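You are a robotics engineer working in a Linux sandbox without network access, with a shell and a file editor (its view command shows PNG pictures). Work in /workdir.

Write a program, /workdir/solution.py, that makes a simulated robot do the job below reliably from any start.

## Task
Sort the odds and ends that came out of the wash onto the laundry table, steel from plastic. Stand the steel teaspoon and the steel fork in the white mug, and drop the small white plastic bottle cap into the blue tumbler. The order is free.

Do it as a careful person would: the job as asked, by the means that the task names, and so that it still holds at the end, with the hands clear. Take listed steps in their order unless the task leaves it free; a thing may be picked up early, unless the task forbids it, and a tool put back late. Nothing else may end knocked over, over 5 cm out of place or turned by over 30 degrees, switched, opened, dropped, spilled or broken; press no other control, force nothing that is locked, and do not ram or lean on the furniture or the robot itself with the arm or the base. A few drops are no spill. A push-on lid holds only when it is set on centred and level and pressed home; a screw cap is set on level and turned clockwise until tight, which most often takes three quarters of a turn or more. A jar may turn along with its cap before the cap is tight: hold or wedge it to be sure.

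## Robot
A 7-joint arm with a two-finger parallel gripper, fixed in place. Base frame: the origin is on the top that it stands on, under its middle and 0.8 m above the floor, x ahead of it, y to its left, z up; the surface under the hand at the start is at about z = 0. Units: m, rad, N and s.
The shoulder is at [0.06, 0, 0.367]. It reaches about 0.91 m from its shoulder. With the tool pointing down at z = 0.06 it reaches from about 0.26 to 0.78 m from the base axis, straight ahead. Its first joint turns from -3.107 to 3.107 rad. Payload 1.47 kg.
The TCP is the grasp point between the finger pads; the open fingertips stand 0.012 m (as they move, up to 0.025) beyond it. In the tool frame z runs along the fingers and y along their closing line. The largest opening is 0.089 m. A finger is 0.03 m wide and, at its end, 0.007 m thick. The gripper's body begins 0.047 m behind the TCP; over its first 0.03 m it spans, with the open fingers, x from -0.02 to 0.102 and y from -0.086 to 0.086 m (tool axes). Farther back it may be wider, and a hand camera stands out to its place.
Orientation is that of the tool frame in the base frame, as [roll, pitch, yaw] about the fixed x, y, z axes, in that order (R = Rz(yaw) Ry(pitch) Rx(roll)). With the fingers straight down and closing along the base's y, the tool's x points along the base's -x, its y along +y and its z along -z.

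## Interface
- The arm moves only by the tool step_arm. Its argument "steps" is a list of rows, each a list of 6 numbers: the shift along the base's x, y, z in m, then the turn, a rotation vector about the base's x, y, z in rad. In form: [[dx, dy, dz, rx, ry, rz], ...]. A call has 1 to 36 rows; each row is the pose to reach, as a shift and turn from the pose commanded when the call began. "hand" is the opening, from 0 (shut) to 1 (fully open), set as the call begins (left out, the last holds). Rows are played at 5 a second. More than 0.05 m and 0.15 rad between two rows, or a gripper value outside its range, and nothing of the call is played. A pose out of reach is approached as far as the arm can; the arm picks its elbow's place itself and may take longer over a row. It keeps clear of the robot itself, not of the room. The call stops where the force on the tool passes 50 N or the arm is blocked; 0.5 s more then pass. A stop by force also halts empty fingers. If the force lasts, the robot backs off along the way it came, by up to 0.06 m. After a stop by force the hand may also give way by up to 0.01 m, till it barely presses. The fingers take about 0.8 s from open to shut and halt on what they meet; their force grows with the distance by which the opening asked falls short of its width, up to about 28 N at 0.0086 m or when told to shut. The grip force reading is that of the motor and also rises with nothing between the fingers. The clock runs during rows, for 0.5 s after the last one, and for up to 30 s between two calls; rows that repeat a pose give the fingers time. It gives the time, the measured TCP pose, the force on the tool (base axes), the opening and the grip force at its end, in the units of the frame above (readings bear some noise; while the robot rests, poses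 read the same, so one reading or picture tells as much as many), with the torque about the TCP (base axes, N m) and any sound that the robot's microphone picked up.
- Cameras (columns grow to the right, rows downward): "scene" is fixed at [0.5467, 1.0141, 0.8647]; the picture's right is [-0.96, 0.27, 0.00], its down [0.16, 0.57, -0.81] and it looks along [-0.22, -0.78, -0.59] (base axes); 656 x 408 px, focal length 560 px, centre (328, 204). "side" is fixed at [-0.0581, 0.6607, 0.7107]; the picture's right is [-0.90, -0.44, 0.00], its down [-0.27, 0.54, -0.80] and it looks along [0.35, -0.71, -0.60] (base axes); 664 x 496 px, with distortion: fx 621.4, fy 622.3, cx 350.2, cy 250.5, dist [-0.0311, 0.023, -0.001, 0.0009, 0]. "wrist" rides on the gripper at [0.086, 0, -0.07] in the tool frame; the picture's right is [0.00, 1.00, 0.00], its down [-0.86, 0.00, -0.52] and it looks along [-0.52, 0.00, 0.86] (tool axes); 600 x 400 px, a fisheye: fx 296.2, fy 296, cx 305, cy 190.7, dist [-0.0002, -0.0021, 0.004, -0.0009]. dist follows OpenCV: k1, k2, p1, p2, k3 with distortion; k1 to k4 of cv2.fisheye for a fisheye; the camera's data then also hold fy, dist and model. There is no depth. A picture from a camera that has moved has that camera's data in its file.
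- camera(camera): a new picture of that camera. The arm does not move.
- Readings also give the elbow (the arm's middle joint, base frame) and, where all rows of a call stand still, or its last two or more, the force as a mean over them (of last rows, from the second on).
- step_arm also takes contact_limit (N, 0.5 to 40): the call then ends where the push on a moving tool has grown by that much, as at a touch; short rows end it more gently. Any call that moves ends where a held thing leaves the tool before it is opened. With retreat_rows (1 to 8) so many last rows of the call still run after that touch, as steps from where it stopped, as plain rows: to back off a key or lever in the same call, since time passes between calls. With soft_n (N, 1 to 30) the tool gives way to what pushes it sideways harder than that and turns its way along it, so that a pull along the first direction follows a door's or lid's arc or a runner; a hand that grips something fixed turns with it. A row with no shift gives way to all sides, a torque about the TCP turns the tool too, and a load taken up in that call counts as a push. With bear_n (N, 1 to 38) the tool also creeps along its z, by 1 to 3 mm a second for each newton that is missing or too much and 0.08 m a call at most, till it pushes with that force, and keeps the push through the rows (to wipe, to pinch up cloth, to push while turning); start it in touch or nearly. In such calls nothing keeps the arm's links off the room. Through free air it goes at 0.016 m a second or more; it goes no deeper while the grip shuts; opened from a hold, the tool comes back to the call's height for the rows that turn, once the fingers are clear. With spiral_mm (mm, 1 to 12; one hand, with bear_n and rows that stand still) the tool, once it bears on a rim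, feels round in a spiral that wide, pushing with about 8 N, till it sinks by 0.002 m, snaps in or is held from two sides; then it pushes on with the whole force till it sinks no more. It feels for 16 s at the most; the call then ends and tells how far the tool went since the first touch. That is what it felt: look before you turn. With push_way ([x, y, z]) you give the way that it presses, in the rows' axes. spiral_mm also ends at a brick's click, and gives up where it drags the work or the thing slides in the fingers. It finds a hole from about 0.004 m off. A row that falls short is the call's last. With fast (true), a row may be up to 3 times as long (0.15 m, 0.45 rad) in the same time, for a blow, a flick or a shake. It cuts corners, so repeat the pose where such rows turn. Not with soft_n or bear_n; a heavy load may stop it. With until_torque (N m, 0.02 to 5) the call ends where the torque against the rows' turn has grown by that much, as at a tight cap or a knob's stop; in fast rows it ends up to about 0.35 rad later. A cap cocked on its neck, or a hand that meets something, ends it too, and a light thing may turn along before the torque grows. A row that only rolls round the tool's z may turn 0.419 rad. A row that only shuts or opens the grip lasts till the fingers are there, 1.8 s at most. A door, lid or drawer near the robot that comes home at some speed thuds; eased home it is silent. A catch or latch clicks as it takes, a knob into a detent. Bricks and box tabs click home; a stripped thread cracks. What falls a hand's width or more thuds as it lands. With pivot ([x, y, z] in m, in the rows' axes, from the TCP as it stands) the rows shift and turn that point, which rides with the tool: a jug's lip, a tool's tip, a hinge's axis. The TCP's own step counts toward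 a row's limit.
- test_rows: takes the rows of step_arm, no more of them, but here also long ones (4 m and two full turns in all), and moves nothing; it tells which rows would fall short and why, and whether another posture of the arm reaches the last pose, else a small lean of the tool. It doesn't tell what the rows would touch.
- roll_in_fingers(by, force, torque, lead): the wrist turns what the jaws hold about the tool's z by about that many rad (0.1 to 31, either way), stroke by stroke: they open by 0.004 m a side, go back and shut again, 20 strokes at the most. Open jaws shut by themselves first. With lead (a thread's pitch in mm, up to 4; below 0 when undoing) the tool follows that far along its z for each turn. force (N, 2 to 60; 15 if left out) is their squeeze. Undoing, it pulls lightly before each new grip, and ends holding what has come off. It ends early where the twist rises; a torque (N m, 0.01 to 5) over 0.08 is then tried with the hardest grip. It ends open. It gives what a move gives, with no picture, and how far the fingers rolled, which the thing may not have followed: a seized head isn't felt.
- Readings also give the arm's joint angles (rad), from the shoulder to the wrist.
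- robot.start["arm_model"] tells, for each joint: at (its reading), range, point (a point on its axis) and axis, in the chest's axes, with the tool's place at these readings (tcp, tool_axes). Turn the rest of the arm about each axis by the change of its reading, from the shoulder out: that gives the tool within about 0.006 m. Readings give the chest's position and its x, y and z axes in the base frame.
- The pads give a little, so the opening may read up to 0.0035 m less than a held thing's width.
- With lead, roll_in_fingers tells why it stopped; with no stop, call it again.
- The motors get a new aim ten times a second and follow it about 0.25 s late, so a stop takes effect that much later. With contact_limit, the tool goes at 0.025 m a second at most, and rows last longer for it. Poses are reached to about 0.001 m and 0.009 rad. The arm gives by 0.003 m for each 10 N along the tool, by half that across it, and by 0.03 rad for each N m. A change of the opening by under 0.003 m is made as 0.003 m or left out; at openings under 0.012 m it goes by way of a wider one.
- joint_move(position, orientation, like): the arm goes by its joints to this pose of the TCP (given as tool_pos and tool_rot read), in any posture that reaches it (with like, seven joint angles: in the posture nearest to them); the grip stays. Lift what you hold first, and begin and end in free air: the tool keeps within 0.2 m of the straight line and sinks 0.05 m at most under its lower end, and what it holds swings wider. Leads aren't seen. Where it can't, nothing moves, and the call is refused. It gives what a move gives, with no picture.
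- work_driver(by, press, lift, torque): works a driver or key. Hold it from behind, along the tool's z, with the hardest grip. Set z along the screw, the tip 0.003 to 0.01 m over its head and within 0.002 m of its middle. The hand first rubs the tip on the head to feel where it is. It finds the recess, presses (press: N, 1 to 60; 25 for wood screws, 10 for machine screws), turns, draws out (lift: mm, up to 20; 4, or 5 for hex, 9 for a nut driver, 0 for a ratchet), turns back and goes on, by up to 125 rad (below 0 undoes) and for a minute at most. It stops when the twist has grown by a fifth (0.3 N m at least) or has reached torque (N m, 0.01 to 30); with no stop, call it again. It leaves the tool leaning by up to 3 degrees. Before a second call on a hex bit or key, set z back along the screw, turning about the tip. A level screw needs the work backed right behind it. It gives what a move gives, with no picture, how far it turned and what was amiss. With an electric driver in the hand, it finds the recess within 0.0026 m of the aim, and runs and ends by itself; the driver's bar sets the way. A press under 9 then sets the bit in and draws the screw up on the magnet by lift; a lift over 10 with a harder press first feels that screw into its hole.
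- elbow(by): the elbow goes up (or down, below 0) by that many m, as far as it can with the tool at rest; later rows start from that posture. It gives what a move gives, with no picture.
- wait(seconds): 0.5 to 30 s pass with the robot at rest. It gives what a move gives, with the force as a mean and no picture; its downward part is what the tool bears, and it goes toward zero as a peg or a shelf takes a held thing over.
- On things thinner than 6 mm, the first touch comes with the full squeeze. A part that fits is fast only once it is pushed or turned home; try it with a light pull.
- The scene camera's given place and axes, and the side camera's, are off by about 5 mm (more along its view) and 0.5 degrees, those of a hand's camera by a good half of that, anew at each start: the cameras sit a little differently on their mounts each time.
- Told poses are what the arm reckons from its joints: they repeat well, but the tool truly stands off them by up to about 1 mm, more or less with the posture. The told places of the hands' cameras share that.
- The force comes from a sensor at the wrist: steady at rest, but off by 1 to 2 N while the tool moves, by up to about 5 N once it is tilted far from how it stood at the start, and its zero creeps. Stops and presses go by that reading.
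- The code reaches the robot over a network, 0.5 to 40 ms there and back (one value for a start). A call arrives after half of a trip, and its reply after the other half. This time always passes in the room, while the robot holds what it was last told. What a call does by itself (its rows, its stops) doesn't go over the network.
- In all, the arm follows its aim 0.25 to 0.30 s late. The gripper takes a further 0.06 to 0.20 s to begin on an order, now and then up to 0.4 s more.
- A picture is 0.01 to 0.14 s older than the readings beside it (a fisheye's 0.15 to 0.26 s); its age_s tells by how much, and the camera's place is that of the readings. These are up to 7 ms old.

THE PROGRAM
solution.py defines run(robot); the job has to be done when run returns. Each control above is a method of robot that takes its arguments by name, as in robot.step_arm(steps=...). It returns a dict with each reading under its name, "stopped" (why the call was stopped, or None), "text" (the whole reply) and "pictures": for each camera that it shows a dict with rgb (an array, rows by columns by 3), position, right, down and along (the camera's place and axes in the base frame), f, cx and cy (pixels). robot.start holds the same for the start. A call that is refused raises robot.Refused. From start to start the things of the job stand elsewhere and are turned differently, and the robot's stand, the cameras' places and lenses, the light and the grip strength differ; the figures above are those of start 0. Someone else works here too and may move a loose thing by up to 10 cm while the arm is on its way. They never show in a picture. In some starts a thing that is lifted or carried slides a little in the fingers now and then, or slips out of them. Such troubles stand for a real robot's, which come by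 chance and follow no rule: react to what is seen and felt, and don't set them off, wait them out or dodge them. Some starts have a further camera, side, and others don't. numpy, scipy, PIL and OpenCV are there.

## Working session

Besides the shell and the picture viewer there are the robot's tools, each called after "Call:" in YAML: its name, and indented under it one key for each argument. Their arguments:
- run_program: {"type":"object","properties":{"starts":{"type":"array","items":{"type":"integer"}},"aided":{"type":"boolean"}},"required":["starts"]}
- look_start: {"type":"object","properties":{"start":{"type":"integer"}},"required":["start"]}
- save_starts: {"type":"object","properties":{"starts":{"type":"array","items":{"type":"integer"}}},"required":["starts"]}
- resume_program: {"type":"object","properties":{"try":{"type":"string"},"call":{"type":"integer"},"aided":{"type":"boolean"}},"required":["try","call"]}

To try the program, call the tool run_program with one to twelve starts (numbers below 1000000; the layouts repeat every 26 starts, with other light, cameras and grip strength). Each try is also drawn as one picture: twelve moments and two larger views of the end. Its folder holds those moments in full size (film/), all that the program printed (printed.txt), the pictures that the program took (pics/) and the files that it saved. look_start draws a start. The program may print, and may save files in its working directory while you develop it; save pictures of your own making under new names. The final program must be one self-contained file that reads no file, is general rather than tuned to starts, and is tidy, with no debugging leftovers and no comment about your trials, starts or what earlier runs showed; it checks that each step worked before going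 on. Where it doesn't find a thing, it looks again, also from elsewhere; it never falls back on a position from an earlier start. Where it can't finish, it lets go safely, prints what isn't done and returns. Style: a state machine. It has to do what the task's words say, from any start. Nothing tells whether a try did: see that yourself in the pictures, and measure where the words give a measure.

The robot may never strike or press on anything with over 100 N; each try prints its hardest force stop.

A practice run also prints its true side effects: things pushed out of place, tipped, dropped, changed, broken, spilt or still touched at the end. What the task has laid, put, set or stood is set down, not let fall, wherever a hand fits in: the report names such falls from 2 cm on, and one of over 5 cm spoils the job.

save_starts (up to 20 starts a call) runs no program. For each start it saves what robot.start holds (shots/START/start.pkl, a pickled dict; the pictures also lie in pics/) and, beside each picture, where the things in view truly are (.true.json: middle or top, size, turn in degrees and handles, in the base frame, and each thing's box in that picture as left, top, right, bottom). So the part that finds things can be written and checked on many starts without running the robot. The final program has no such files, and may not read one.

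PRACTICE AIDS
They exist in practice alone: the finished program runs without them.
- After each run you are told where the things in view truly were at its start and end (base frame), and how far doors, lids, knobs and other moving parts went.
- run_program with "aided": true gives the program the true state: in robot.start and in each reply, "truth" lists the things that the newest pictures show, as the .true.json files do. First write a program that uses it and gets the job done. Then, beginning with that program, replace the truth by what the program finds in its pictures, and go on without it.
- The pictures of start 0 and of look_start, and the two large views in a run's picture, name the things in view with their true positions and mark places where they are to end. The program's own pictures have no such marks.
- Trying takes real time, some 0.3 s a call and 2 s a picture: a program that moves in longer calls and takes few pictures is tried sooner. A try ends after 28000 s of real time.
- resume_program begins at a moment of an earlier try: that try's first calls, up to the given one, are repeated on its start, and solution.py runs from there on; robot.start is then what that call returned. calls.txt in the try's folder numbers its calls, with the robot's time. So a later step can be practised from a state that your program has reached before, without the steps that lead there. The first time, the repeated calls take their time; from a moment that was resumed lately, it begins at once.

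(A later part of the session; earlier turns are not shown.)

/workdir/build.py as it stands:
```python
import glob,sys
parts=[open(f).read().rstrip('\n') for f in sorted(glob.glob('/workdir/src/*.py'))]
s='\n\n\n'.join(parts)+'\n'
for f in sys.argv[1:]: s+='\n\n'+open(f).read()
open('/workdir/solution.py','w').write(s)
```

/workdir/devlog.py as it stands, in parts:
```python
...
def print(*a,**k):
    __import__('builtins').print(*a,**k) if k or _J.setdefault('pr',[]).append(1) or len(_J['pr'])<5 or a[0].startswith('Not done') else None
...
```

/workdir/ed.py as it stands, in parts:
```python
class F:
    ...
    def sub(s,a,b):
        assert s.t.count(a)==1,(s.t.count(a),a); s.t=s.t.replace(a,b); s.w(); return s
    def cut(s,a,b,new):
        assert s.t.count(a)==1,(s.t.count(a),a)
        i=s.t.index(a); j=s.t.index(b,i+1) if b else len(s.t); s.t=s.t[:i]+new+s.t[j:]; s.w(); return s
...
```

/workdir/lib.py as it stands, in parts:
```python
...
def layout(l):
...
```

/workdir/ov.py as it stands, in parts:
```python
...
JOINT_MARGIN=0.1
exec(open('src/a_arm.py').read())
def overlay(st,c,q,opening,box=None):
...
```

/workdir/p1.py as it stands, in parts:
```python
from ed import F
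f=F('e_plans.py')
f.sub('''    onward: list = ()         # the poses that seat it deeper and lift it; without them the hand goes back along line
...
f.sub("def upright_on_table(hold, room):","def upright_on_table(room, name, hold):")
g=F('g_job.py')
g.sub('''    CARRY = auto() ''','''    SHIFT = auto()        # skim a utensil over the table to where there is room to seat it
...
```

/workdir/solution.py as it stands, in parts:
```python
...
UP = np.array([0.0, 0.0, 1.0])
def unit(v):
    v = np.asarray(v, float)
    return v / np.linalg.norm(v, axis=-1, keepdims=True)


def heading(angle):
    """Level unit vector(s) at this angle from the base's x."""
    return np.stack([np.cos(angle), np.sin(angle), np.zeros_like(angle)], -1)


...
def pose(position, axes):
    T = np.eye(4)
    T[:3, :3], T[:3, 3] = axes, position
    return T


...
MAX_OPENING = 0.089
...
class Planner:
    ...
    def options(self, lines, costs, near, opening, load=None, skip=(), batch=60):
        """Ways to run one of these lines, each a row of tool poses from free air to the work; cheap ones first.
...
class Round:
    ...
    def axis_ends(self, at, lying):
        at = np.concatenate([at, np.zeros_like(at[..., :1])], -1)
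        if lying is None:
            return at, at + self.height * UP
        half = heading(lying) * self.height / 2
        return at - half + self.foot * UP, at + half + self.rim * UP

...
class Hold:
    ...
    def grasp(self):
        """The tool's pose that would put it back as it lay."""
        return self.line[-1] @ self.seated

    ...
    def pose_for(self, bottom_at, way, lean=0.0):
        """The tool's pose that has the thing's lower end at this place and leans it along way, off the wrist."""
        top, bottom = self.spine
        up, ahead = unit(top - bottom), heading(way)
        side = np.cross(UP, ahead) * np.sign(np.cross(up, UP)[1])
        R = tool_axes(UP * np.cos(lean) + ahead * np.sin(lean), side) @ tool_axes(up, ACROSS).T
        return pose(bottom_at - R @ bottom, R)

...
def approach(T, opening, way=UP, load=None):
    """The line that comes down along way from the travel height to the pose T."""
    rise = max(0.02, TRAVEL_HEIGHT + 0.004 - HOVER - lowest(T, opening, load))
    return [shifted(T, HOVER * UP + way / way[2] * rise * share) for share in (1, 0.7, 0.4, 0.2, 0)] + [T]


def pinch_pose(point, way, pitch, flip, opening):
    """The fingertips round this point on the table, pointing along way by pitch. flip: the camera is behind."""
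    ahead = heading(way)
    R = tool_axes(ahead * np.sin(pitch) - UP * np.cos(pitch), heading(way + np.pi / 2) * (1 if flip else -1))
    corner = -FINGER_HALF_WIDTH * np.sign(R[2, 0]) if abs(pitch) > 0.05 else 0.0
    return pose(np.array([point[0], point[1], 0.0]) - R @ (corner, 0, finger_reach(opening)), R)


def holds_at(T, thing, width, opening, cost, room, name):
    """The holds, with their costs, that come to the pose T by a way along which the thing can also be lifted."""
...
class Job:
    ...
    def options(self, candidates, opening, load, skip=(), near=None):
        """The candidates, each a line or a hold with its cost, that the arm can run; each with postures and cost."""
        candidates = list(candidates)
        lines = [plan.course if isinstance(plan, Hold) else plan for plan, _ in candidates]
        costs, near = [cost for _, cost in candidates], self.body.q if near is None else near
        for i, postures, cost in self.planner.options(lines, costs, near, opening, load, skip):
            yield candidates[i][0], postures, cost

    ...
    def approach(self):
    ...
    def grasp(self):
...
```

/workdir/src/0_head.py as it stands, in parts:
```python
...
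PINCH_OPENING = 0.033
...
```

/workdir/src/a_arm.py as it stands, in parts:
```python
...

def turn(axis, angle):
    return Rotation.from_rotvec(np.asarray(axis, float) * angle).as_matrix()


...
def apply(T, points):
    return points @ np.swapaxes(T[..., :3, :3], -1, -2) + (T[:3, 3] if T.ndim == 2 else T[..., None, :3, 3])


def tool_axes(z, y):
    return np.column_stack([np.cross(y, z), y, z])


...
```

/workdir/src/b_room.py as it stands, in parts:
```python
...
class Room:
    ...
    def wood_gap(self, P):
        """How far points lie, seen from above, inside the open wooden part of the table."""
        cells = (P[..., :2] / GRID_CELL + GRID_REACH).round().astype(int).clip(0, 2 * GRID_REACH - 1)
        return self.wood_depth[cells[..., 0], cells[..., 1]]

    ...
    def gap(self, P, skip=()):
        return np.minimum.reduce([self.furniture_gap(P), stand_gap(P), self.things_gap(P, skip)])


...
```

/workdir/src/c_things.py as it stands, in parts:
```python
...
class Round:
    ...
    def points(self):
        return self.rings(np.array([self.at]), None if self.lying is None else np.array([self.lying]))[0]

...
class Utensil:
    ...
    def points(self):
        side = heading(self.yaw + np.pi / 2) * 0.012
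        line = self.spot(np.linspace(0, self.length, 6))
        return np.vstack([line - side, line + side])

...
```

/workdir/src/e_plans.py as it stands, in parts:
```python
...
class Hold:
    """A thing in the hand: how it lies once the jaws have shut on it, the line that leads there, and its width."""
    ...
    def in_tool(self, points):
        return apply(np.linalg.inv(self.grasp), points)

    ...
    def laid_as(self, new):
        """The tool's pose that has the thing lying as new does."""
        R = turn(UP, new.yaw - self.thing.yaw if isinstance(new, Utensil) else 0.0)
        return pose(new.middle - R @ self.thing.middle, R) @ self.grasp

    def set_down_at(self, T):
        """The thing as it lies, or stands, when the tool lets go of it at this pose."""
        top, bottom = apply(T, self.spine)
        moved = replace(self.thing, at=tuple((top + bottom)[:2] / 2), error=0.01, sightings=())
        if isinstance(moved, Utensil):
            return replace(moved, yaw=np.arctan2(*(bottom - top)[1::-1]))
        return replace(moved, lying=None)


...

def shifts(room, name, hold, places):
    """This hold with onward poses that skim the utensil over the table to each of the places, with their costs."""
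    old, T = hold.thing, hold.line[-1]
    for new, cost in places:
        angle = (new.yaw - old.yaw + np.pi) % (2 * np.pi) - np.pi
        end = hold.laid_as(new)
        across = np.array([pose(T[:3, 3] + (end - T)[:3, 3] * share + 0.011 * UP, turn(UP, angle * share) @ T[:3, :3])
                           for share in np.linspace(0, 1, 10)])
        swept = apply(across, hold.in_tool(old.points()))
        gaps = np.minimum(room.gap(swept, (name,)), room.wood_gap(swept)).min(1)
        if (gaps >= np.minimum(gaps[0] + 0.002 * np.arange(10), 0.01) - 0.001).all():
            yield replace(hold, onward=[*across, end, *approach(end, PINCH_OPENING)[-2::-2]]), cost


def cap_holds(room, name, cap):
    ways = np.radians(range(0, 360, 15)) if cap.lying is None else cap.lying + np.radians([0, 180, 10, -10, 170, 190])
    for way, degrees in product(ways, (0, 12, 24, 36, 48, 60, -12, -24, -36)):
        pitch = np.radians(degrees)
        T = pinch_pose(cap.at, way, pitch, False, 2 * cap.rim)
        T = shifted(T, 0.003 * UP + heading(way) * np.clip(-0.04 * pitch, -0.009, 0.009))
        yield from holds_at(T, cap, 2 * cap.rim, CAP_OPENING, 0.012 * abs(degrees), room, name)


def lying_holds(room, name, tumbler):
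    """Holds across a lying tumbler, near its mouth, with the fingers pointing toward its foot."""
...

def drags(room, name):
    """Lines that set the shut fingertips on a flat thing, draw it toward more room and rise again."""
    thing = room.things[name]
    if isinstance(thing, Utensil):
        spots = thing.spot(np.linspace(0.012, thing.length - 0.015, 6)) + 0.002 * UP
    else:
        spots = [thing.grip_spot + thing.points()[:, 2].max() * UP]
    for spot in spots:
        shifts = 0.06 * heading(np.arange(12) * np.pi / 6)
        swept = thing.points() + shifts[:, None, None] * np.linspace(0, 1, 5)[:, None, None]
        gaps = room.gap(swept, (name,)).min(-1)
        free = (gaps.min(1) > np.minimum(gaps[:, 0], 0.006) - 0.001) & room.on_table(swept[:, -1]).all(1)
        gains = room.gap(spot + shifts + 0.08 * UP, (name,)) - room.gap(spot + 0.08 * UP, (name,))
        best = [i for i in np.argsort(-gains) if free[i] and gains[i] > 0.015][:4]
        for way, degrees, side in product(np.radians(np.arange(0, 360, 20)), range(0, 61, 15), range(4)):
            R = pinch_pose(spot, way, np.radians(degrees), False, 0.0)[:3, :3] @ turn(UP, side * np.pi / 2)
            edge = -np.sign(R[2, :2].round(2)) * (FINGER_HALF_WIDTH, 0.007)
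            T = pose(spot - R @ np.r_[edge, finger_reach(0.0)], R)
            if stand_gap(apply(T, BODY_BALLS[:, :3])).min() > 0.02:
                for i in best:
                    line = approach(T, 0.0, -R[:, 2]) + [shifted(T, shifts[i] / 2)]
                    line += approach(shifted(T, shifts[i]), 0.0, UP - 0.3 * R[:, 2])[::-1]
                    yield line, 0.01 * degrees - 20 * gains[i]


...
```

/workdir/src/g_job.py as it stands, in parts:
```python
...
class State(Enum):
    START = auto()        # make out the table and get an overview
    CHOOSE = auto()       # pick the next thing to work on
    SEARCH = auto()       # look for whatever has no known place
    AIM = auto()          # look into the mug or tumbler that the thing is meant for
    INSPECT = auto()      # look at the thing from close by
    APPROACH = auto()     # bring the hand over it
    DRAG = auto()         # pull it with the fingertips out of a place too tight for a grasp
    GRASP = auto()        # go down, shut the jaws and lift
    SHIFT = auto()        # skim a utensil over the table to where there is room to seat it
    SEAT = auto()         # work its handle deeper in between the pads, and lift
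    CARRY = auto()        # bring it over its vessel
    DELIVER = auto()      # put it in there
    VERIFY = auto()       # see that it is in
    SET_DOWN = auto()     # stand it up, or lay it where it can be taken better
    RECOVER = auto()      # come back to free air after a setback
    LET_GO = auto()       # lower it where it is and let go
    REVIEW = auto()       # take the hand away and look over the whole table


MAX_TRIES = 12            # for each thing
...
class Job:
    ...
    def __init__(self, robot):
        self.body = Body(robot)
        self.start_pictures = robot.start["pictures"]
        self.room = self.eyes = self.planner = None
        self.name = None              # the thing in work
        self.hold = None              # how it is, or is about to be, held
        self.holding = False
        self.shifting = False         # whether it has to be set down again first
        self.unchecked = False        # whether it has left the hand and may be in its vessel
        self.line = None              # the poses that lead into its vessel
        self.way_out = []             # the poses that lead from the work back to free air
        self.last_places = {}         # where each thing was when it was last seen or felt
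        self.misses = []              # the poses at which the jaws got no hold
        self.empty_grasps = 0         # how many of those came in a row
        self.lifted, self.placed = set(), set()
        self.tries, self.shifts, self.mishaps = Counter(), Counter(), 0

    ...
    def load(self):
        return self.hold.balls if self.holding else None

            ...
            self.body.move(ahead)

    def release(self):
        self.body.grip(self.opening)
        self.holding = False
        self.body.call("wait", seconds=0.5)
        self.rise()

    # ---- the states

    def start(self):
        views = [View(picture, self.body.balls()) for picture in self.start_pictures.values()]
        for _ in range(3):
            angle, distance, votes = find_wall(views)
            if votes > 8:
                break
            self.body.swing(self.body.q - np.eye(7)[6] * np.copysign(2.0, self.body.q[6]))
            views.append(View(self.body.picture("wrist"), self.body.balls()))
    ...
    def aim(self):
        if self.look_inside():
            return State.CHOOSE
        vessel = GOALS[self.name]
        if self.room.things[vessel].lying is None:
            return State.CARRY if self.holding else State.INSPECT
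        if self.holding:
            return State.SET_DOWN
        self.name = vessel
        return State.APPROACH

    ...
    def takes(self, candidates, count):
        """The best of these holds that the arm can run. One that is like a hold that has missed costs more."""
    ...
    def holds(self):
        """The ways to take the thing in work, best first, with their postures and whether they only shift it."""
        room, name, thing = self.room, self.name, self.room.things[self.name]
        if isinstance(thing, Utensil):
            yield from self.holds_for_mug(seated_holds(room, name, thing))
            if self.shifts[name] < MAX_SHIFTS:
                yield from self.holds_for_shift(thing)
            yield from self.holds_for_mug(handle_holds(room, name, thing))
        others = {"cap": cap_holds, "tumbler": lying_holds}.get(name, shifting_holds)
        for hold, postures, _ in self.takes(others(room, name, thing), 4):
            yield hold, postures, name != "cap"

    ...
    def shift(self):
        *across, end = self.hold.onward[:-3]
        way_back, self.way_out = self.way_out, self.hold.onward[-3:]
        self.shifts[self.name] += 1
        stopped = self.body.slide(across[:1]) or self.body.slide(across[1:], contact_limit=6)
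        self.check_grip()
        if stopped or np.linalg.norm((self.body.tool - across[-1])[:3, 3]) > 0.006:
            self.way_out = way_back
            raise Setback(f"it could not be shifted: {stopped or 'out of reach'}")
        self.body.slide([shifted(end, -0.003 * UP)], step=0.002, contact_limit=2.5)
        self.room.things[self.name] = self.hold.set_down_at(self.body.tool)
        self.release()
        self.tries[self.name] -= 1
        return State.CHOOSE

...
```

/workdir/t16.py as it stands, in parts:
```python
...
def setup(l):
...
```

View /workdir/runs/057_start2005/film.png

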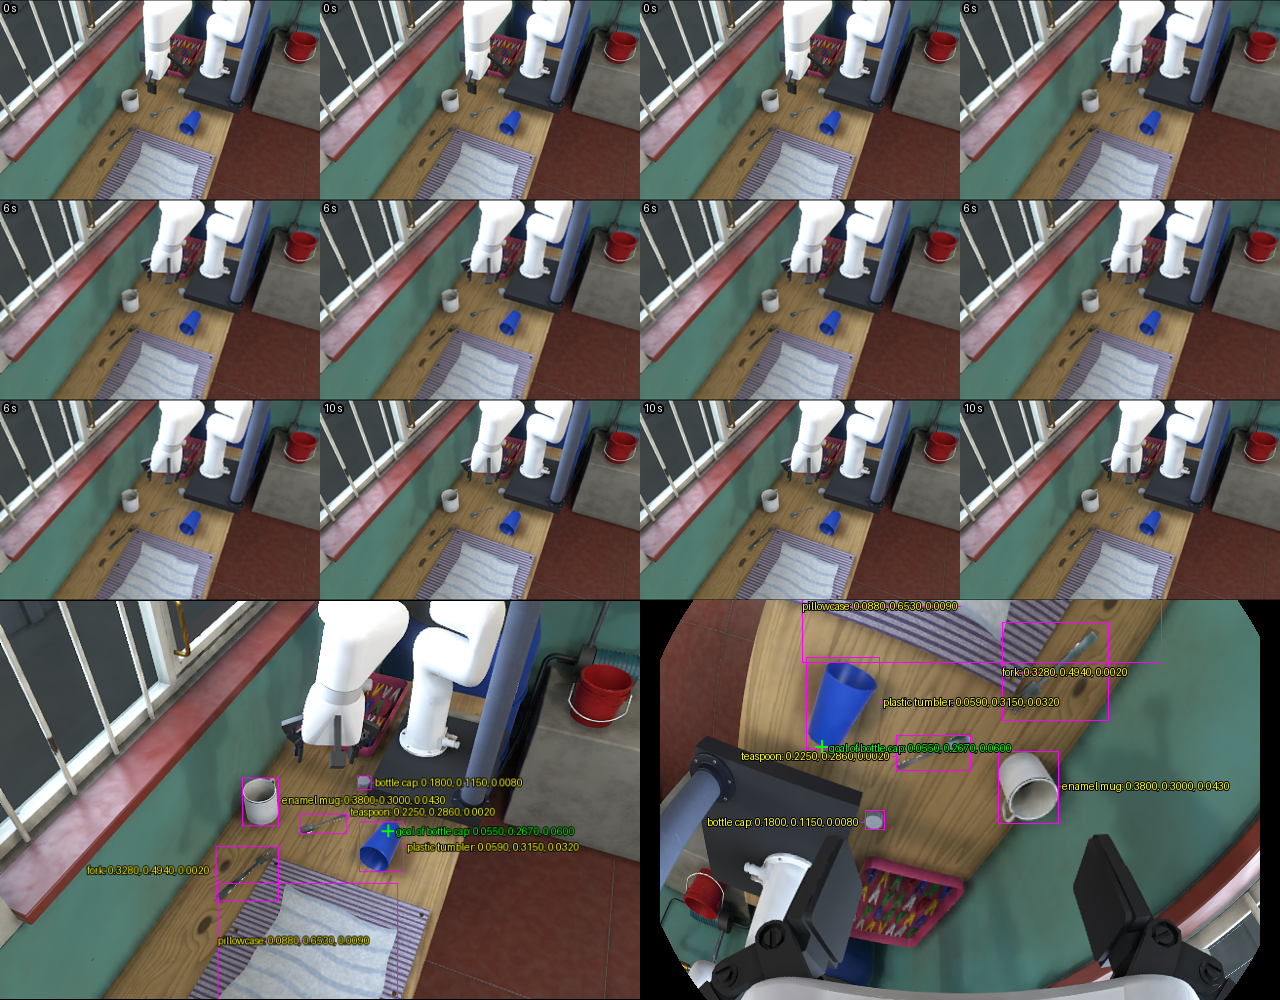

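```bash
cd /workdir && grep -l . runs/*start3/log.txt runs/*start2005/log.txt runs/*start29/log.txt runs/*start55/log.txt 2>/dev/null; for f in runs/0*start3/log.txt runs/048*start2005/log.txt; do echo $f; grep 'MOVED tumbler' $f | tail -2; done; grep -n -B1 -A12 'STATE set_down tumbler' runs/048_start2005/log.txt | cut -c1-200 | head -40; ls runs | grep -E 'start(3|29|55|81|107|2005)$'
```

```text
runs/017_start3/log.txt
runs/019_start3/log.txt
runs/021_start3/log.txt
runs/048_start2005/log.txt
runs/017_start3/log.txt
   MOVED tumbler [0.059, 0.315, 0.032] -> [0.065, 0.315, 0.032] 175.0 85
runs/019_start3/log.txt
runs/021_start3/log.txt
runs/048_start2005/log.txt
33-  24 step_arm  cl= t=46.8 p=[0.0594 0.3257 0.1352] f=[ 0.2  0.5 -0.1] m=[-0.04  0.01 -0.03] w=0.0699 g=20.4    off=[ 1.7 -1.2  6.2] SLID
34:STATE set_down tumbler [96s]
35-   ROUTE careful 3 dq=3.0 0.3s
36-  25 joint_move  cl= t=48.6 p=[0.0679 0.3174 0.146 ] f=[ 0.   0.3 -0.2] m=[-0.02  0.   -0.02] w=0.0699 g=20.7 dq=0.03   off=[ 1.4 -1.3  5.8]
37-  26 joint_move  cl= t=49.8 p=[0.0754 0.3082 0.1585] f=[ 0.1  0.5 -0.2] m=[-0.04  0.   -0.02] w=0.0699 g=20.4 dq=0.07   off=[ 1.6 -1.4  5.3]
38-  27 joint_move  cl= t=51.0 p=[0.0822 0.3003 0.1717] f=[-0.1  0.4 -0.4] m=[-0.03 -0.02  0.  ] w=0.0699 g=20.4 dq=0.05   off=[ 1.5 -1.7  5.4]
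39-  28 joint_move  cl= t=52.3 p=[0.0727 0.3042 0.1763] f=[ 0.1  0.5 -0.6] m=[-0.06  0.01  0.  ] w=0.0699 g=20.8 dq=0.01   off=[ 2.4 -2.4  5.9]
40-  29 joint_move  cl= t=53.6 p=[0.0621 0.3094 0.1833] f=[-0.1  0.7 -0.5] m=[-0.06 -0.02  0.03] w=0.0699 g=20.1 dq=0.02   off=[ 1.6 -2.4  5.8]
41-  30 joint_move  cl= t=54.9 p=[0.0529 0.3167 0.1949] f=[-0.1  0.4 -0.5] m=[-0.03 -0.01  0.02] w=0.0699 g=20.2 dq=0.02   off=[ 2.2 -2.2  5.5]
42-  31 joint_move  cl= t=56.1 p=[0.0582 0.2938 0.1831] f=[ 0.   1.1 -0.3] m=[-0.06 -0.02  0.04] w=0.0699 g=20.2 dq=0.01   off=[ 2.2 -2.1  5.8]
43-  32 step_arm  cl=3.5 t=61.2 p=[0.0586 0.2939 0.0784] f=[ 0.1  0.6 -0.2] m=[-0.02 -0.01  0.01] w=0.0699 g=20.3    off=[ 2.1 -1.9  6.2]
44-  33 step_arm  cl=2.5 t=64.1 p=[0.0581 0.2931 0.065 ] f=[0.2 0.8 0.2] m=[-0.05 -0.02  0.03] w=0.0699 g=20.1  TOUCH  off=[ 2.  -2.   5.2]
45-  34 step_arm 1.0 cl= t=65.3 p=[0.058  0.2932 0.0649] f=[0.1 0.7 0. ] m=[-0.05 -0.01  0.02] w=0.0889 g=0.0    off=[ 2.6 -2.5  5.9]
46-  36 step_arm  cl= t=69.1 p=[0.0584 0.2938 0.1836] f=[ 0.2  0.7 -0.2] m=[-0.06  0.02 -0.01] w=0.0889 g=0.2   
017_start3
019_start3
021_start3
048_start2005
057_start2005
```

```bash
cd /workdir && python - <<'EOF'
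from lib import *
import pickle,glob
for r in ('019_start3','021_start3','048_start2005'):
    fs=sorted(glob.glob(f'runs/{r}/look_*.pkl'))
    last=None
    for fn in fs:
        try: d=pickle.load(open(fn,'rb'))
        except Exception as e: print(fn,e); break
        t=d['truth'].get('tumbler')
        if t and (t['centre'],t['yaw'],t['tilt'])!=last: last=(t['centre'],t['yaw'],t['tilt']); print(r,fn[-7:-4],last)
    print(r,len(fs))
EOF
grep -n -E 'tumbler' runs/021_start3/log.txt | head; cat runs/048_start2005/calls.txt | sed -n '15,45p' | tr '\n' ';'
```

```text
019_start3 006 ([0.059, 0.315, 0.032], 172.0, 86)
019_start3 040 ([0.054, 0.285, 0.053], -79.0, 0)
019_start3 075 ([0.054, 0.286, 0.053], -79.0, 0)
019_start3 28
021_start3 006 ([0.059, 0.315, 0.032], 172.0, 86)
021_start3 4
048_start2005 005 ([0.059, 0.315, 0.032], 172.0, 86)
048_start2005 039 ([0.055, 0.283, 0.053], -58.0, 0)
048_start2005 079 ([0.054, 0.284, 0.053], -58.0, 0)
048_start2005 44
23:STATE approach tumbler [43s]
30:STATE grasp tumbler [57s]
35:STATE set_down tumbler [71s]
15 28.6 s step_arm;16 30.8 s joint_move;17 32.6 s joint_move;18 34.3 s joint_move;19 35.4 s wait;20 35.4 s camera;21 41.1 s step_arm;22 42.4 s step_arm;23 44.4 s step_arm;24 46.8 s step_arm;25 48.6 s joint_move;26 49.8 s joint_move;27 51.0 s joint_move;28 52.3 s joint_move;29 53.6 s joint_move;30 54.9 s joint_move;31 56.1 s joint_move;32 61.2 s step_arm;33 64.1 s step_arm;34 65.3 s step_arm;35 66.3 s wait;36 69.1 s step_arm;37 71.0 s joint_move;38 72.0 s wait;39 72.0 s camera;40 74.7 s joint_move;41 75.7 s wait;42 75.7 s camera;43 78.3 s joint_move;44 79.3 s wait;45 79.3 s camera;
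```

```bash
cd /workdir; cat lib.py; cat > t55.py <<'EOF'
import t16
from lib import *
job=t16.setup(3); room=job.room; room.things=layout(3); job.name='tumbler'
tb=room.things['tumbler']; print(tb.at,tb.lying, room.things.keys())
foot,mouth=tb.axis_ends(np.array(tb.at),tb.lying)
for deg,flip,fm in product((30,45,55,65,75),(False,True),(0.024,0.032)):
    R=pinch_pose((0,0),tb.lying+np.pi,np.radians(deg),flip,MAX_OPENING)[:3,:3]
    T=pose(mouth+unit(foot-mouth)*fm-R@(0,0,0.005),R)
    body=(np.linalg.norm(T[:3,3]-0.047*R[:,2]-(mouth+tb.rim*UP)))
    hs=list(holds_at(T,tb,0.07,MAX_OPENING,0,room,'tumbler'))
    room.things['tumbler']=tb
    o=next(job.options(hs,MAX_OPENING,None,('tumbler',)),None)
    s=f'{deg} flip {flip} fm {fm} body {body:.3f}: '
    if not o: print(s,'no hold'); continue
    h,p,c=o; s+=f'hold c={c:.2f} '
    del room.things['tumbler']
    middle=np.r_[tb.at-heading(tb.lying)[:2]*tb.height/4,0]; out=[]
    cands=[]
    for way in np.radians(np.arange(0,360,10)):
        E=h.pose_for(middle,way); side=E[:3,:3]@h.grasp[:3,:3].T@heading(tb.lying+np.pi/2)
        dy=np.degrees((np.arctan2(side[1],side[0])-tb.lying-np.pi/2+np.pi)%(2*np.pi)-np.pi)
        if abs(dy)<45:
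            o=next(job.options([(approach(E,h.width,UP,h.balls),0)],MAX_OPENING,h.balls,(),p[0]),None)
            out.append(f'{dy:.0f}:{"-" if o is None else round(o[2],1)}')
    print(s,' '.join(out),flush=True)
EOF
OMP_NUM_THREADS=1 python t55.py
```

```text
import glob as _g
for _f in sorted(_g.glob('/workdir/src/*.py')): exec(compile(open(_f).read(),_f,'exec'))
from dev import load,starts,save,tile,pic
np.set_printoptions(precision=3,suppress=True,linewidth=200)
NAMES={'tumbler':'plastic tumbler','mug':'enamel mug','cap':'bottle cap','fork':'fork','teaspoon':'teaspoon'}
def rballs(arm,q,op):
    F=arm.frames(q); hb=hand_balls(op)
    return np.vstack([np.c_[arm.link_balls(F)[0],LINK_BALLS[:,4]],np.c_[apply(F[0,6]@arm.tool,hb[:,:3]),hb[:,3]]])
def layout(l):
    T={}
    for s in starts():
        if s%26==l: T.update(load(s)[1])
    out={}
    for n,t in NAMES.items():
        if t in T:
            c=T[t]['centre']; yaw=np.radians(T[t]['yaw'])
            if n=='mug': c=np.array(c)-0.0147*heading(yaw); out[n]=replace(SHAPES[n],at=tuple(c[:2]),ears=(yaw-0.26,yaw,yaw+0.26))
            elif n in('fork','teaspoon'): out[n]=replace(SHAPES[n],at=tuple(c[:2]),yaw=yaw)
            else: out[n]=replace(SHAPES[n],at=tuple(c[:2]),lying=(np.radians(94) if c[2]<0.05 and n=='tumbler' else None))
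    if 'mug' not in out and 'mug' in T:
        yaw=np.radians(T['mug']['yaw']); out['mug']=replace(SHAPES['mug'],at=tuple(T['mug']['top'][:2]),ears=(yaw-0.26,yaw,yaw+0.26))
    return out
import pickle
def look(fn):
    d=pickle.load(open(fn,'rb')); r=d['room']; room=Room(r['angle'],r['wall']); room.tray=None if r['tray'] is None else np.array(r['tray'])
    room.things={n:replace(SHAPES[n],**{k:v for k,v in t.items() if hasattr(SHAPES[n],k)}) for n,t in r['things'].items()}
    v=View(d['picture'],d['balls'])
    if 'offset' in d:
        room.standing={n:Standing(*x) for n,x in r['standing'].items()}; room.wood=r['wood']; room.wood_depth=r['wood_depth']
        if v.fisheye: v.remount(d['offset'])
    return v.balance(room),room,d
def looks(run): return sorted(_g.glob(f'/workdir/runs/{run}*/look_*.pkl'))
(0.059, 0.315) 1.6406094968746698 dict_keys(['tumbler', 'mug', 'cap', 'fork', 'teaspoon'])
30 flip False fm 0.024 body 0.006: hold c=0.82  -44:- -34:- -24:- -14:- -4:- 6:- 16:- 26:- 36:-
30 flip False fm 0.032 body 0.007: hold c=0.78  -44:- -34:- -24:- -14:- -4:- 6:- 16:- 26:- 36:-
30 flip True fm 0.024 body 0.006: hold c=0.20  -44:- -34:- -24:- -14:- -4:- 6:- 16:- 26:- 36:-
30 flip True fm 0.032 body 0.007: hold c=0.20  -44:- -34:- -24:- -14:- -4:- 6:- 16:- 26:- 36:-
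45 flip False fm 0.024 body 0.013: hold c=0.70  -44:- -34:- -24:- -14:- -4:- 6:- 16:- 26:- 36:-
45 flip False fm 0.032 body 0.006: hold c=0.76  -44:- -34:- -24:- -14:- -4:- 6:- 16:- 26:- 36:-
45 flip True fm 0.024 body 0.013: hold c=0.59  -44:- -34:- -24:- -14:- -4:- 6:- 16:3.1 26:3.1 36:-
45 flip True fm 0.032 body 0.006: hold c=0.63  -44:- -34:- -24:- -14:- -4:- 6:- 16:- 26:- 36:-
55 flip False fm 0.024 body 0.021: hold c=0.71  -44:- -34:- -24:- -14:- -4:- 6:- 16:- 26:- 36:-
55 flip False fm 0.032 body 0.015: hold c=0.70  -44:- -34:- -24:- -14:- -4:- 6:- 16:- 26:- 36:-
55 flip True fm 0.024 body 0.021:  no hold
55 flip True fm 0.032 body 0.015:  no hold
65 flip False fm 0.024 body 0.029: hold c=0.68  -44:2.4 -34:2.6 -24:- -14:2.2 -4:2.4 6:- 16:2.7 26:2.1 36:2.0
65 flip False fm 0.032 body 0.024: hold c=0.67  -44:- -34:- -24:- -14:- -4:- 6:- 16:- 26:- 36:-
65 flip True fm 0.024 body 0.029:  no hold
65 flip True fm 0.032 body 0.024:  no hold
75 flip False fm 0.024 body 0.037:  no hold
75 flip False fm 0.032 body 0.033:  no hold
75 flip True fm 0.024 body 0.037:  no hold
75 flip True fm 0.032 body 0.033:  no hold
```

```bash
cd /workdir && python - <<'EOF'
from ed import F
e=F('e_plans.py')
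e.sub('''    def set_down_at(self, T):''','''    def twist_at(self, T):
        """How far the thing has been turned about the vertical when the tool is at this pose."""
        return np.angle(complex(*T[:2, 1]) / complex(*self.grasp[:2, 1]))

    def set_down_at(self, T):''')
e.cut('def shifts(room, name, hold, places):','def cap_holds(','''def skim(T, end, angle):
    """Poses close over the table that lead from over T to over end, and turn by angle on the way."""
    return np.array([pose(T[:3, 3] + (end - T)[:3, 3] * share + 0.011 * UP, turn(UP, angle * share) @ T[:3, :3])
                     for share in np.linspace(0, 1, 10)])


def shifts(room, name, hold, places):
    """This hold with onward poses that skim the utensil over the table to each of the places, with their costs."""
    for new, cost in places:
        end = hold.laid_as(new)
        across = skim(hold.line[-1], end, wrapped(new.yaw - hold.thing.yaw))
        swept = apply(across, hold.in_tool(hold.thing.points()))
        gaps = np.minimum(room.gap(swept, (name,)), room.wood_gap(swept)).min(1)
        if (gaps >= np.minimum(gaps[0] + 0.002 * np.arange(10), 0.01) - 0.001).all():
            yield replace(hold, onward=[*across, end, *approach(end, PINCH_OPENING)[-2::-2]]), cost


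''')
e.sub('''def drags(room, name):''','''def turning_holds(tumbler, angle):
    """Holds from above on a standing tumbler, with onward poses that turn it on the spot by all or half of angle."""
    for way, part in product(np.radians(np.arange(0, 360, 15)), (np.clip(angle, -3, 3), angle / 2)):
        T = pose(np.r_[tumbler.at, tumbler.height - 0.012], tool_axes(-UP, heading(way)))
        end = pose(T[:3, 3], turn(UP, part) @ T[:3, :3])
        onward = [*skim(T, end, part), end, *approach(end, MAX_OPENING)[-2::-2]]
        yield Hold(tumbler, approach(T, MAX_OPENING), 2 * tumbler.rim, onward), 2 * abs(angle - part)


def drags(room, name):''')
a=F('a_arm.py')
a.sub('''def turn(axis, angle):''','''def wrapped(angle):
    return (angle + np.pi) % (2 * np.pi) - np.pi


def turn(axis, angle):''')
g=F('g_job.py')
g.sub('''    SHIFT = auto()        # skim a utensil over the table to where there is room to seat it
''','''    SHIFT = auto()        # skim a utensil to where there is room to seat it, or turn the tumbler back
''')
g.sub('''        self.way_out = []             # the poses''','''        self.twist = 0.0              # how far standing the tumbler up has turned it about the vertical
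        self.way_out = []             # the poses''')
g.sub('''    # ---- the states
''','''    def release_on_table(self):
        self.room.things[self.name] = self.hold.set_down_at(self.body.tool)
        if self.name == "tumbler":
            self.twist = wrapped(self.twist + self.hold.twist_at(self.body.tool))
        self.release()

    # ---- the states
''')
g.sub('''        self.room.things[self.name] = self.hold.set_down_at(self.body.tool)
        self.release()
        self.tries''','''        self.release_on_table()
        self.tries''')
g.sub('''        self.room.things[self.name] = self.hold.set_down_at(self.body.tool)
        self.release()
        return State.CHOOSE''','''        self.release_on_table()
        return State.CHOOSE''')
g.sub('''        if self.room.things[vessel].lying is None:
            return''','''        askew = vessel == "tumbler" and abs(self.twist) > 0.2 and self.tries[self.name] < MAX_TRIES / 2
        if self.room.things[vessel].lying is None and not askew:
            return''')
g.sub('''        others = {"cap": cap_holds, "tumbler": lying_holds}.get(name, shifting_holds)
        for hold, postures, _ in self.takes(others(room, name, thing), 4):
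''','''        if name == "tumbler":
            others = turning_holds(thing, -self.twist) if thing.lying is None else lying_holds(room, name, thing)
        else:
            others = (cap_holds if name == "cap" else shifting_holds)(room, name, thing)
        for hold, postures, _ in self.takes(others, 4):
''')
EOF
awk 'length>120' src/*.py
cat > t56.py <<'EOF'
import t16
from lib import *
job=t16.setup(3); room=job.room; room.things=layout(3); job.name='tumbler'
for at in ((0.055,0.283),(0.06,0.275),(0.055,0.295)):
  room.things['tumbler']=replace(room.things['tumbler'],lying=None,at=at)
  for tw in (-179,-130,-60,30,109,130,175):
    job.twist=np.radians(tw); o=next(job.holds(),None)
    print(at,tw,o and (round(np.degrees(o[0].twist_at(o[0].onward[-4]))),o[1][0],o[2]))
EOF
OMP_NUM_THREADS=1 python t56.py; python build.py devlog.py
```

```text
(0.055, 0.283) -179 (172, array([ 1.372, -0.166,  0.244,  2.91 ,  0.104,  0.395,  0.208]), True)
(0.055, 0.283) -130 (130, array([ 1.477, -0.163,  0.125,  2.911,  0.053,  0.393,  0.243]), True)
(0.055, 0.283) -60 (60, array([ 1.533, -0.162,  0.063,  2.911,  0.026,  0.393,  0.523]), True)
(0.055, 0.283) 30 (-30, array([ 1.595, -0.162, -0.008,  2.911, -0.003,  0.393,  0.02 ]), True)
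(0.055, 0.283) 109 (-109, array([ 1.622, -0.162, -0.038,  2.911, -0.016,  0.393, -1.019]), True)
(0.055, 0.283) 130 (-130, array([ 1.674, -0.163, -0.096,  2.911, -0.04 ,  0.393, -0.216]), True)
(0.055, 0.283) 175 (-172, array([ 1.722, -0.164, -0.15 ,  2.911, -0.064,  0.393, -0.724]), True)
(0.06, 0.275) -179 (90, array([ 1.465, -0.19 ,  0.123,  2.938,  0.061,  0.393,  0.744]), True)
(0.06, 0.275) -130 (65, array([ 1.497, -0.189,  0.086,  2.938,  0.042,  0.393,  0.495]), True)
(0.06, 0.275) -60 (60, array([ 1.504, -0.189,  0.077,  2.938,  0.038,  0.393,  0.498]), True)
(0.06, 0.275) 30 (-30, array([ 1.602, -0.189, -0.036,  2.938, -0.018,  0.393, -0.25 ]), True)
(0.06, 0.275) 109 (-54, array([ 1.631, -0.189, -0.07 ,  2.938, -0.034,  0.393, -0.5  ]), True)
(0.06, 0.275) 130 (-65, array([ 1.646, -0.19 , -0.087,  2.938, -0.043,  0.393, -0.494]), True)
(0.06, 0.275) 175 (-88, array([ 1.671, -0.19 , -0.116,  2.938, -0.057,  0.393, -0.746]), True)
(0.055, 0.295) -179 (172, array([ 1.531, -0.124,  0.062,  2.871,  0.02 ,  0.395,  0.265]), True)
(0.055, 0.295) -130 (130, array([ 1.545, -0.124,  0.047,  2.871,  0.015,  0.395,  0.007]), True)
(0.055, 0.295) -60 (60, array([ 1.521, -0.124,  0.073,  2.871,  0.023,  0.395,  0.001]), True)
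(0.055, 0.295) 30 (-30, array([ 1.574, -0.124,  0.015,  2.871,  0.005,  0.395,  0.014]), True)
(0.055, 0.295) 109 (-109, array([ 1.566, -0.124,  0.024,  2.871,  0.008,  0.395, -0.25 ]), True)
(0.055, 0.295) 130 (-130, array([ 1.585, -0.123,  0.004,  2.871,  0.001,  0.395,  0.278]), True)
(0.055, 0.295) 175 (-172, array([ 1.639, -0.124, -0.056,  2.871, -0.018,  0.395, -0.232]), True)
```

```bash
cd /workdir && ls && ls src old && diff -r src old/src_055 | head -200
```

```text
build.py
carve.py
chk.py
cp.py
dev.py
devlog.py
e.py
e1.py
ed.py
edge.py
idle.py
lib.py
offs.sh
old
ov.py
p1.py
pics
probe.py
probe2.py
probe3.py
probe4.py
probe5.py
probe6.py
probe7.py
probe8.py
probe9.py
runs
seat.sh
sh.sh
shots
solution.py
src
start0
t1.py
t10.py
t11.py
t12.py
t13.py
t14.py
t15.py
t16.py
t17.py
t17.txt
t17s.sh
t18.py
t19.py
t2.py
t20.py
t21.py
t22.py
t23.py
t24.py
t25.py
t26.py
t27.py
t28.py
t29.py
t3.py
t30.py
t31.py
t32.py
t33.py
t34.py
t35.py
t36.py
t37.py
t38.py
t39.py
t4.py
t40.py
t41.py
t42.py
t43.py
t44.py
t45.py
t46.py
t47.py
t48.py
t49.py
t5.py
t50.py
t51.py
t52.py
t53.py
t54.py
t55.py
t56.py
t6.py
t7.py
t8.py
t9.py
tab.py
wall.py
walls.pkl
old:
edge1.py
lib.py
solution_052.py
solution_055.py
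src_017
src_020
src_025b
src_030
src_039
src_043
src_046
src_051
src_055

src:
0_head.py
a_arm.py
b_room.py
c_things.py
d_vision.py
dd_eyes.py
e_plans.py
f_body.py
g_job.py
diff -r src/a_arm.py old/src_055/a_arm.py
16,19d15
< def wrapped(angle):
<     return (angle + np.pi) % (2 * np.pi) - np.pi
< 
< 
diff -r src/e_plans.py old/src_055/e_plans.py
94,97d93
<     def twist_at(self, T):
<         """How far the thing has been turned about the vertical when the tool is at this pose."""
<         return np.angle(complex(*T[:2, 1]) / complex(*self.grasp[:2, 1]))
< 
185,190d180
< def skim(T, end, angle):
<     """Poses close over the table that lead from over T to over end, and turn by angle on the way."""
<     return np.array([pose(T[:3, 3] + (end - T)[:3, 3] * share + 0.011 * UP, turn(UP, angle * share) @ T[:3, :3])
<                      for share in np.linspace(0, 1, 10)])
< 
< 
192a183
>     old, T = hold.thing, hold.line[-1]
193a185
>         angle = (new.yaw - old.yaw + np.pi) % (2 * np.pi) - np.pi
195,196c187,189
<         across = skim(hold.line[-1], end, wrapped(new.yaw - hold.thing.yaw))
<         swept = apply(across, hold.in_tool(hold.thing.points()))
---
>         across = np.array([pose(T[:3, 3] + (end - T)[:3, 3] * share + 0.011 * UP, turn(UP, angle * share) @ T[:3, :3])
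>                            for share in np.linspace(0, 1, 10)])
>         swept = apply(across, hold.in_tool(old.points()))
220,228d212
< 
< 
< def turning_holds(tumbler, angle):
<     """Holds from above on a standing tumbler, with onward poses that turn it on the spot by all or half of angle."""
<     for way, part in product(np.radians(np.arange(0, 360, 15)), (np.clip(angle, -3, 3), angle / 2)):
<         T = pose(np.r_[tumbler.at, tumbler.height - 0.012], tool_axes(-UP, heading(way)))
<         end = pose(T[:3, 3], turn(UP, part) @ T[:3, :3])
<         onward = [*skim(T, end, part), end, *approach(end, MAX_OPENING)[-2::-2]]
<         yield Hold(tumbler, approach(T, MAX_OPENING), 2 * tumbler.rim, onward), 2 * abs(angle - part)
diff -r src/g_job.py old/src_055/g_job.py
12c12
<     SHIFT = auto()        # skim a utensil to where there is room to seat it, or turn the tumbler back
---
>     SHIFT = auto()        # skim a utensil over the table to where there is room to seat it
48d47
<         self.twist = 0.0              # how far standing the tumbler up has turned it about the vertical
212,217d210
<     def release_on_table(self):
<         self.room.things[self.name] = self.hold.set_down_at(self.body.tool)
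<         if self.name == "tumbler":
<             self.twist = wrapped(self.twist + self.hold.twist_at(self.body.tool))
<         self.release()
< 
280,281c273
<         askew = vessel == "tumbler" and abs(self.twist) > 0.2 and self.tries[self.name] < MAX_TRIES / 2
<         if self.room.things[vessel].lying is None and not askew:
---
>         if self.room.things[vessel].lying is None:
337,341c329,330
<         if name == "tumbler":
<             others = turning_holds(thing, -self.twist) if thing.lying is None else lying_holds(room, name, thing)
<         else:
<             others = (cap_holds if name == "cap" else shifting_holds)(room, name, thing)
<         for hold, postures, _ in self.takes(others, 4):
---
>         others = {"cap": cap_holds, "tumbler": lying_holds}.get(name, shifting_holds)
>         for hold, postures, _ in self.takes(others(room, name, thing), 4):
422c411,412
<         self.release_on_table()
---
>         self.room.things[self.name] = self.hold.set_down_at(self.body.tool)
>         self.release()
471c461,462
<         self.release_on_table()
---
>         self.room.things[self.name] = self.hold.set_down_at(self.body.tool)
>         self.release()
```

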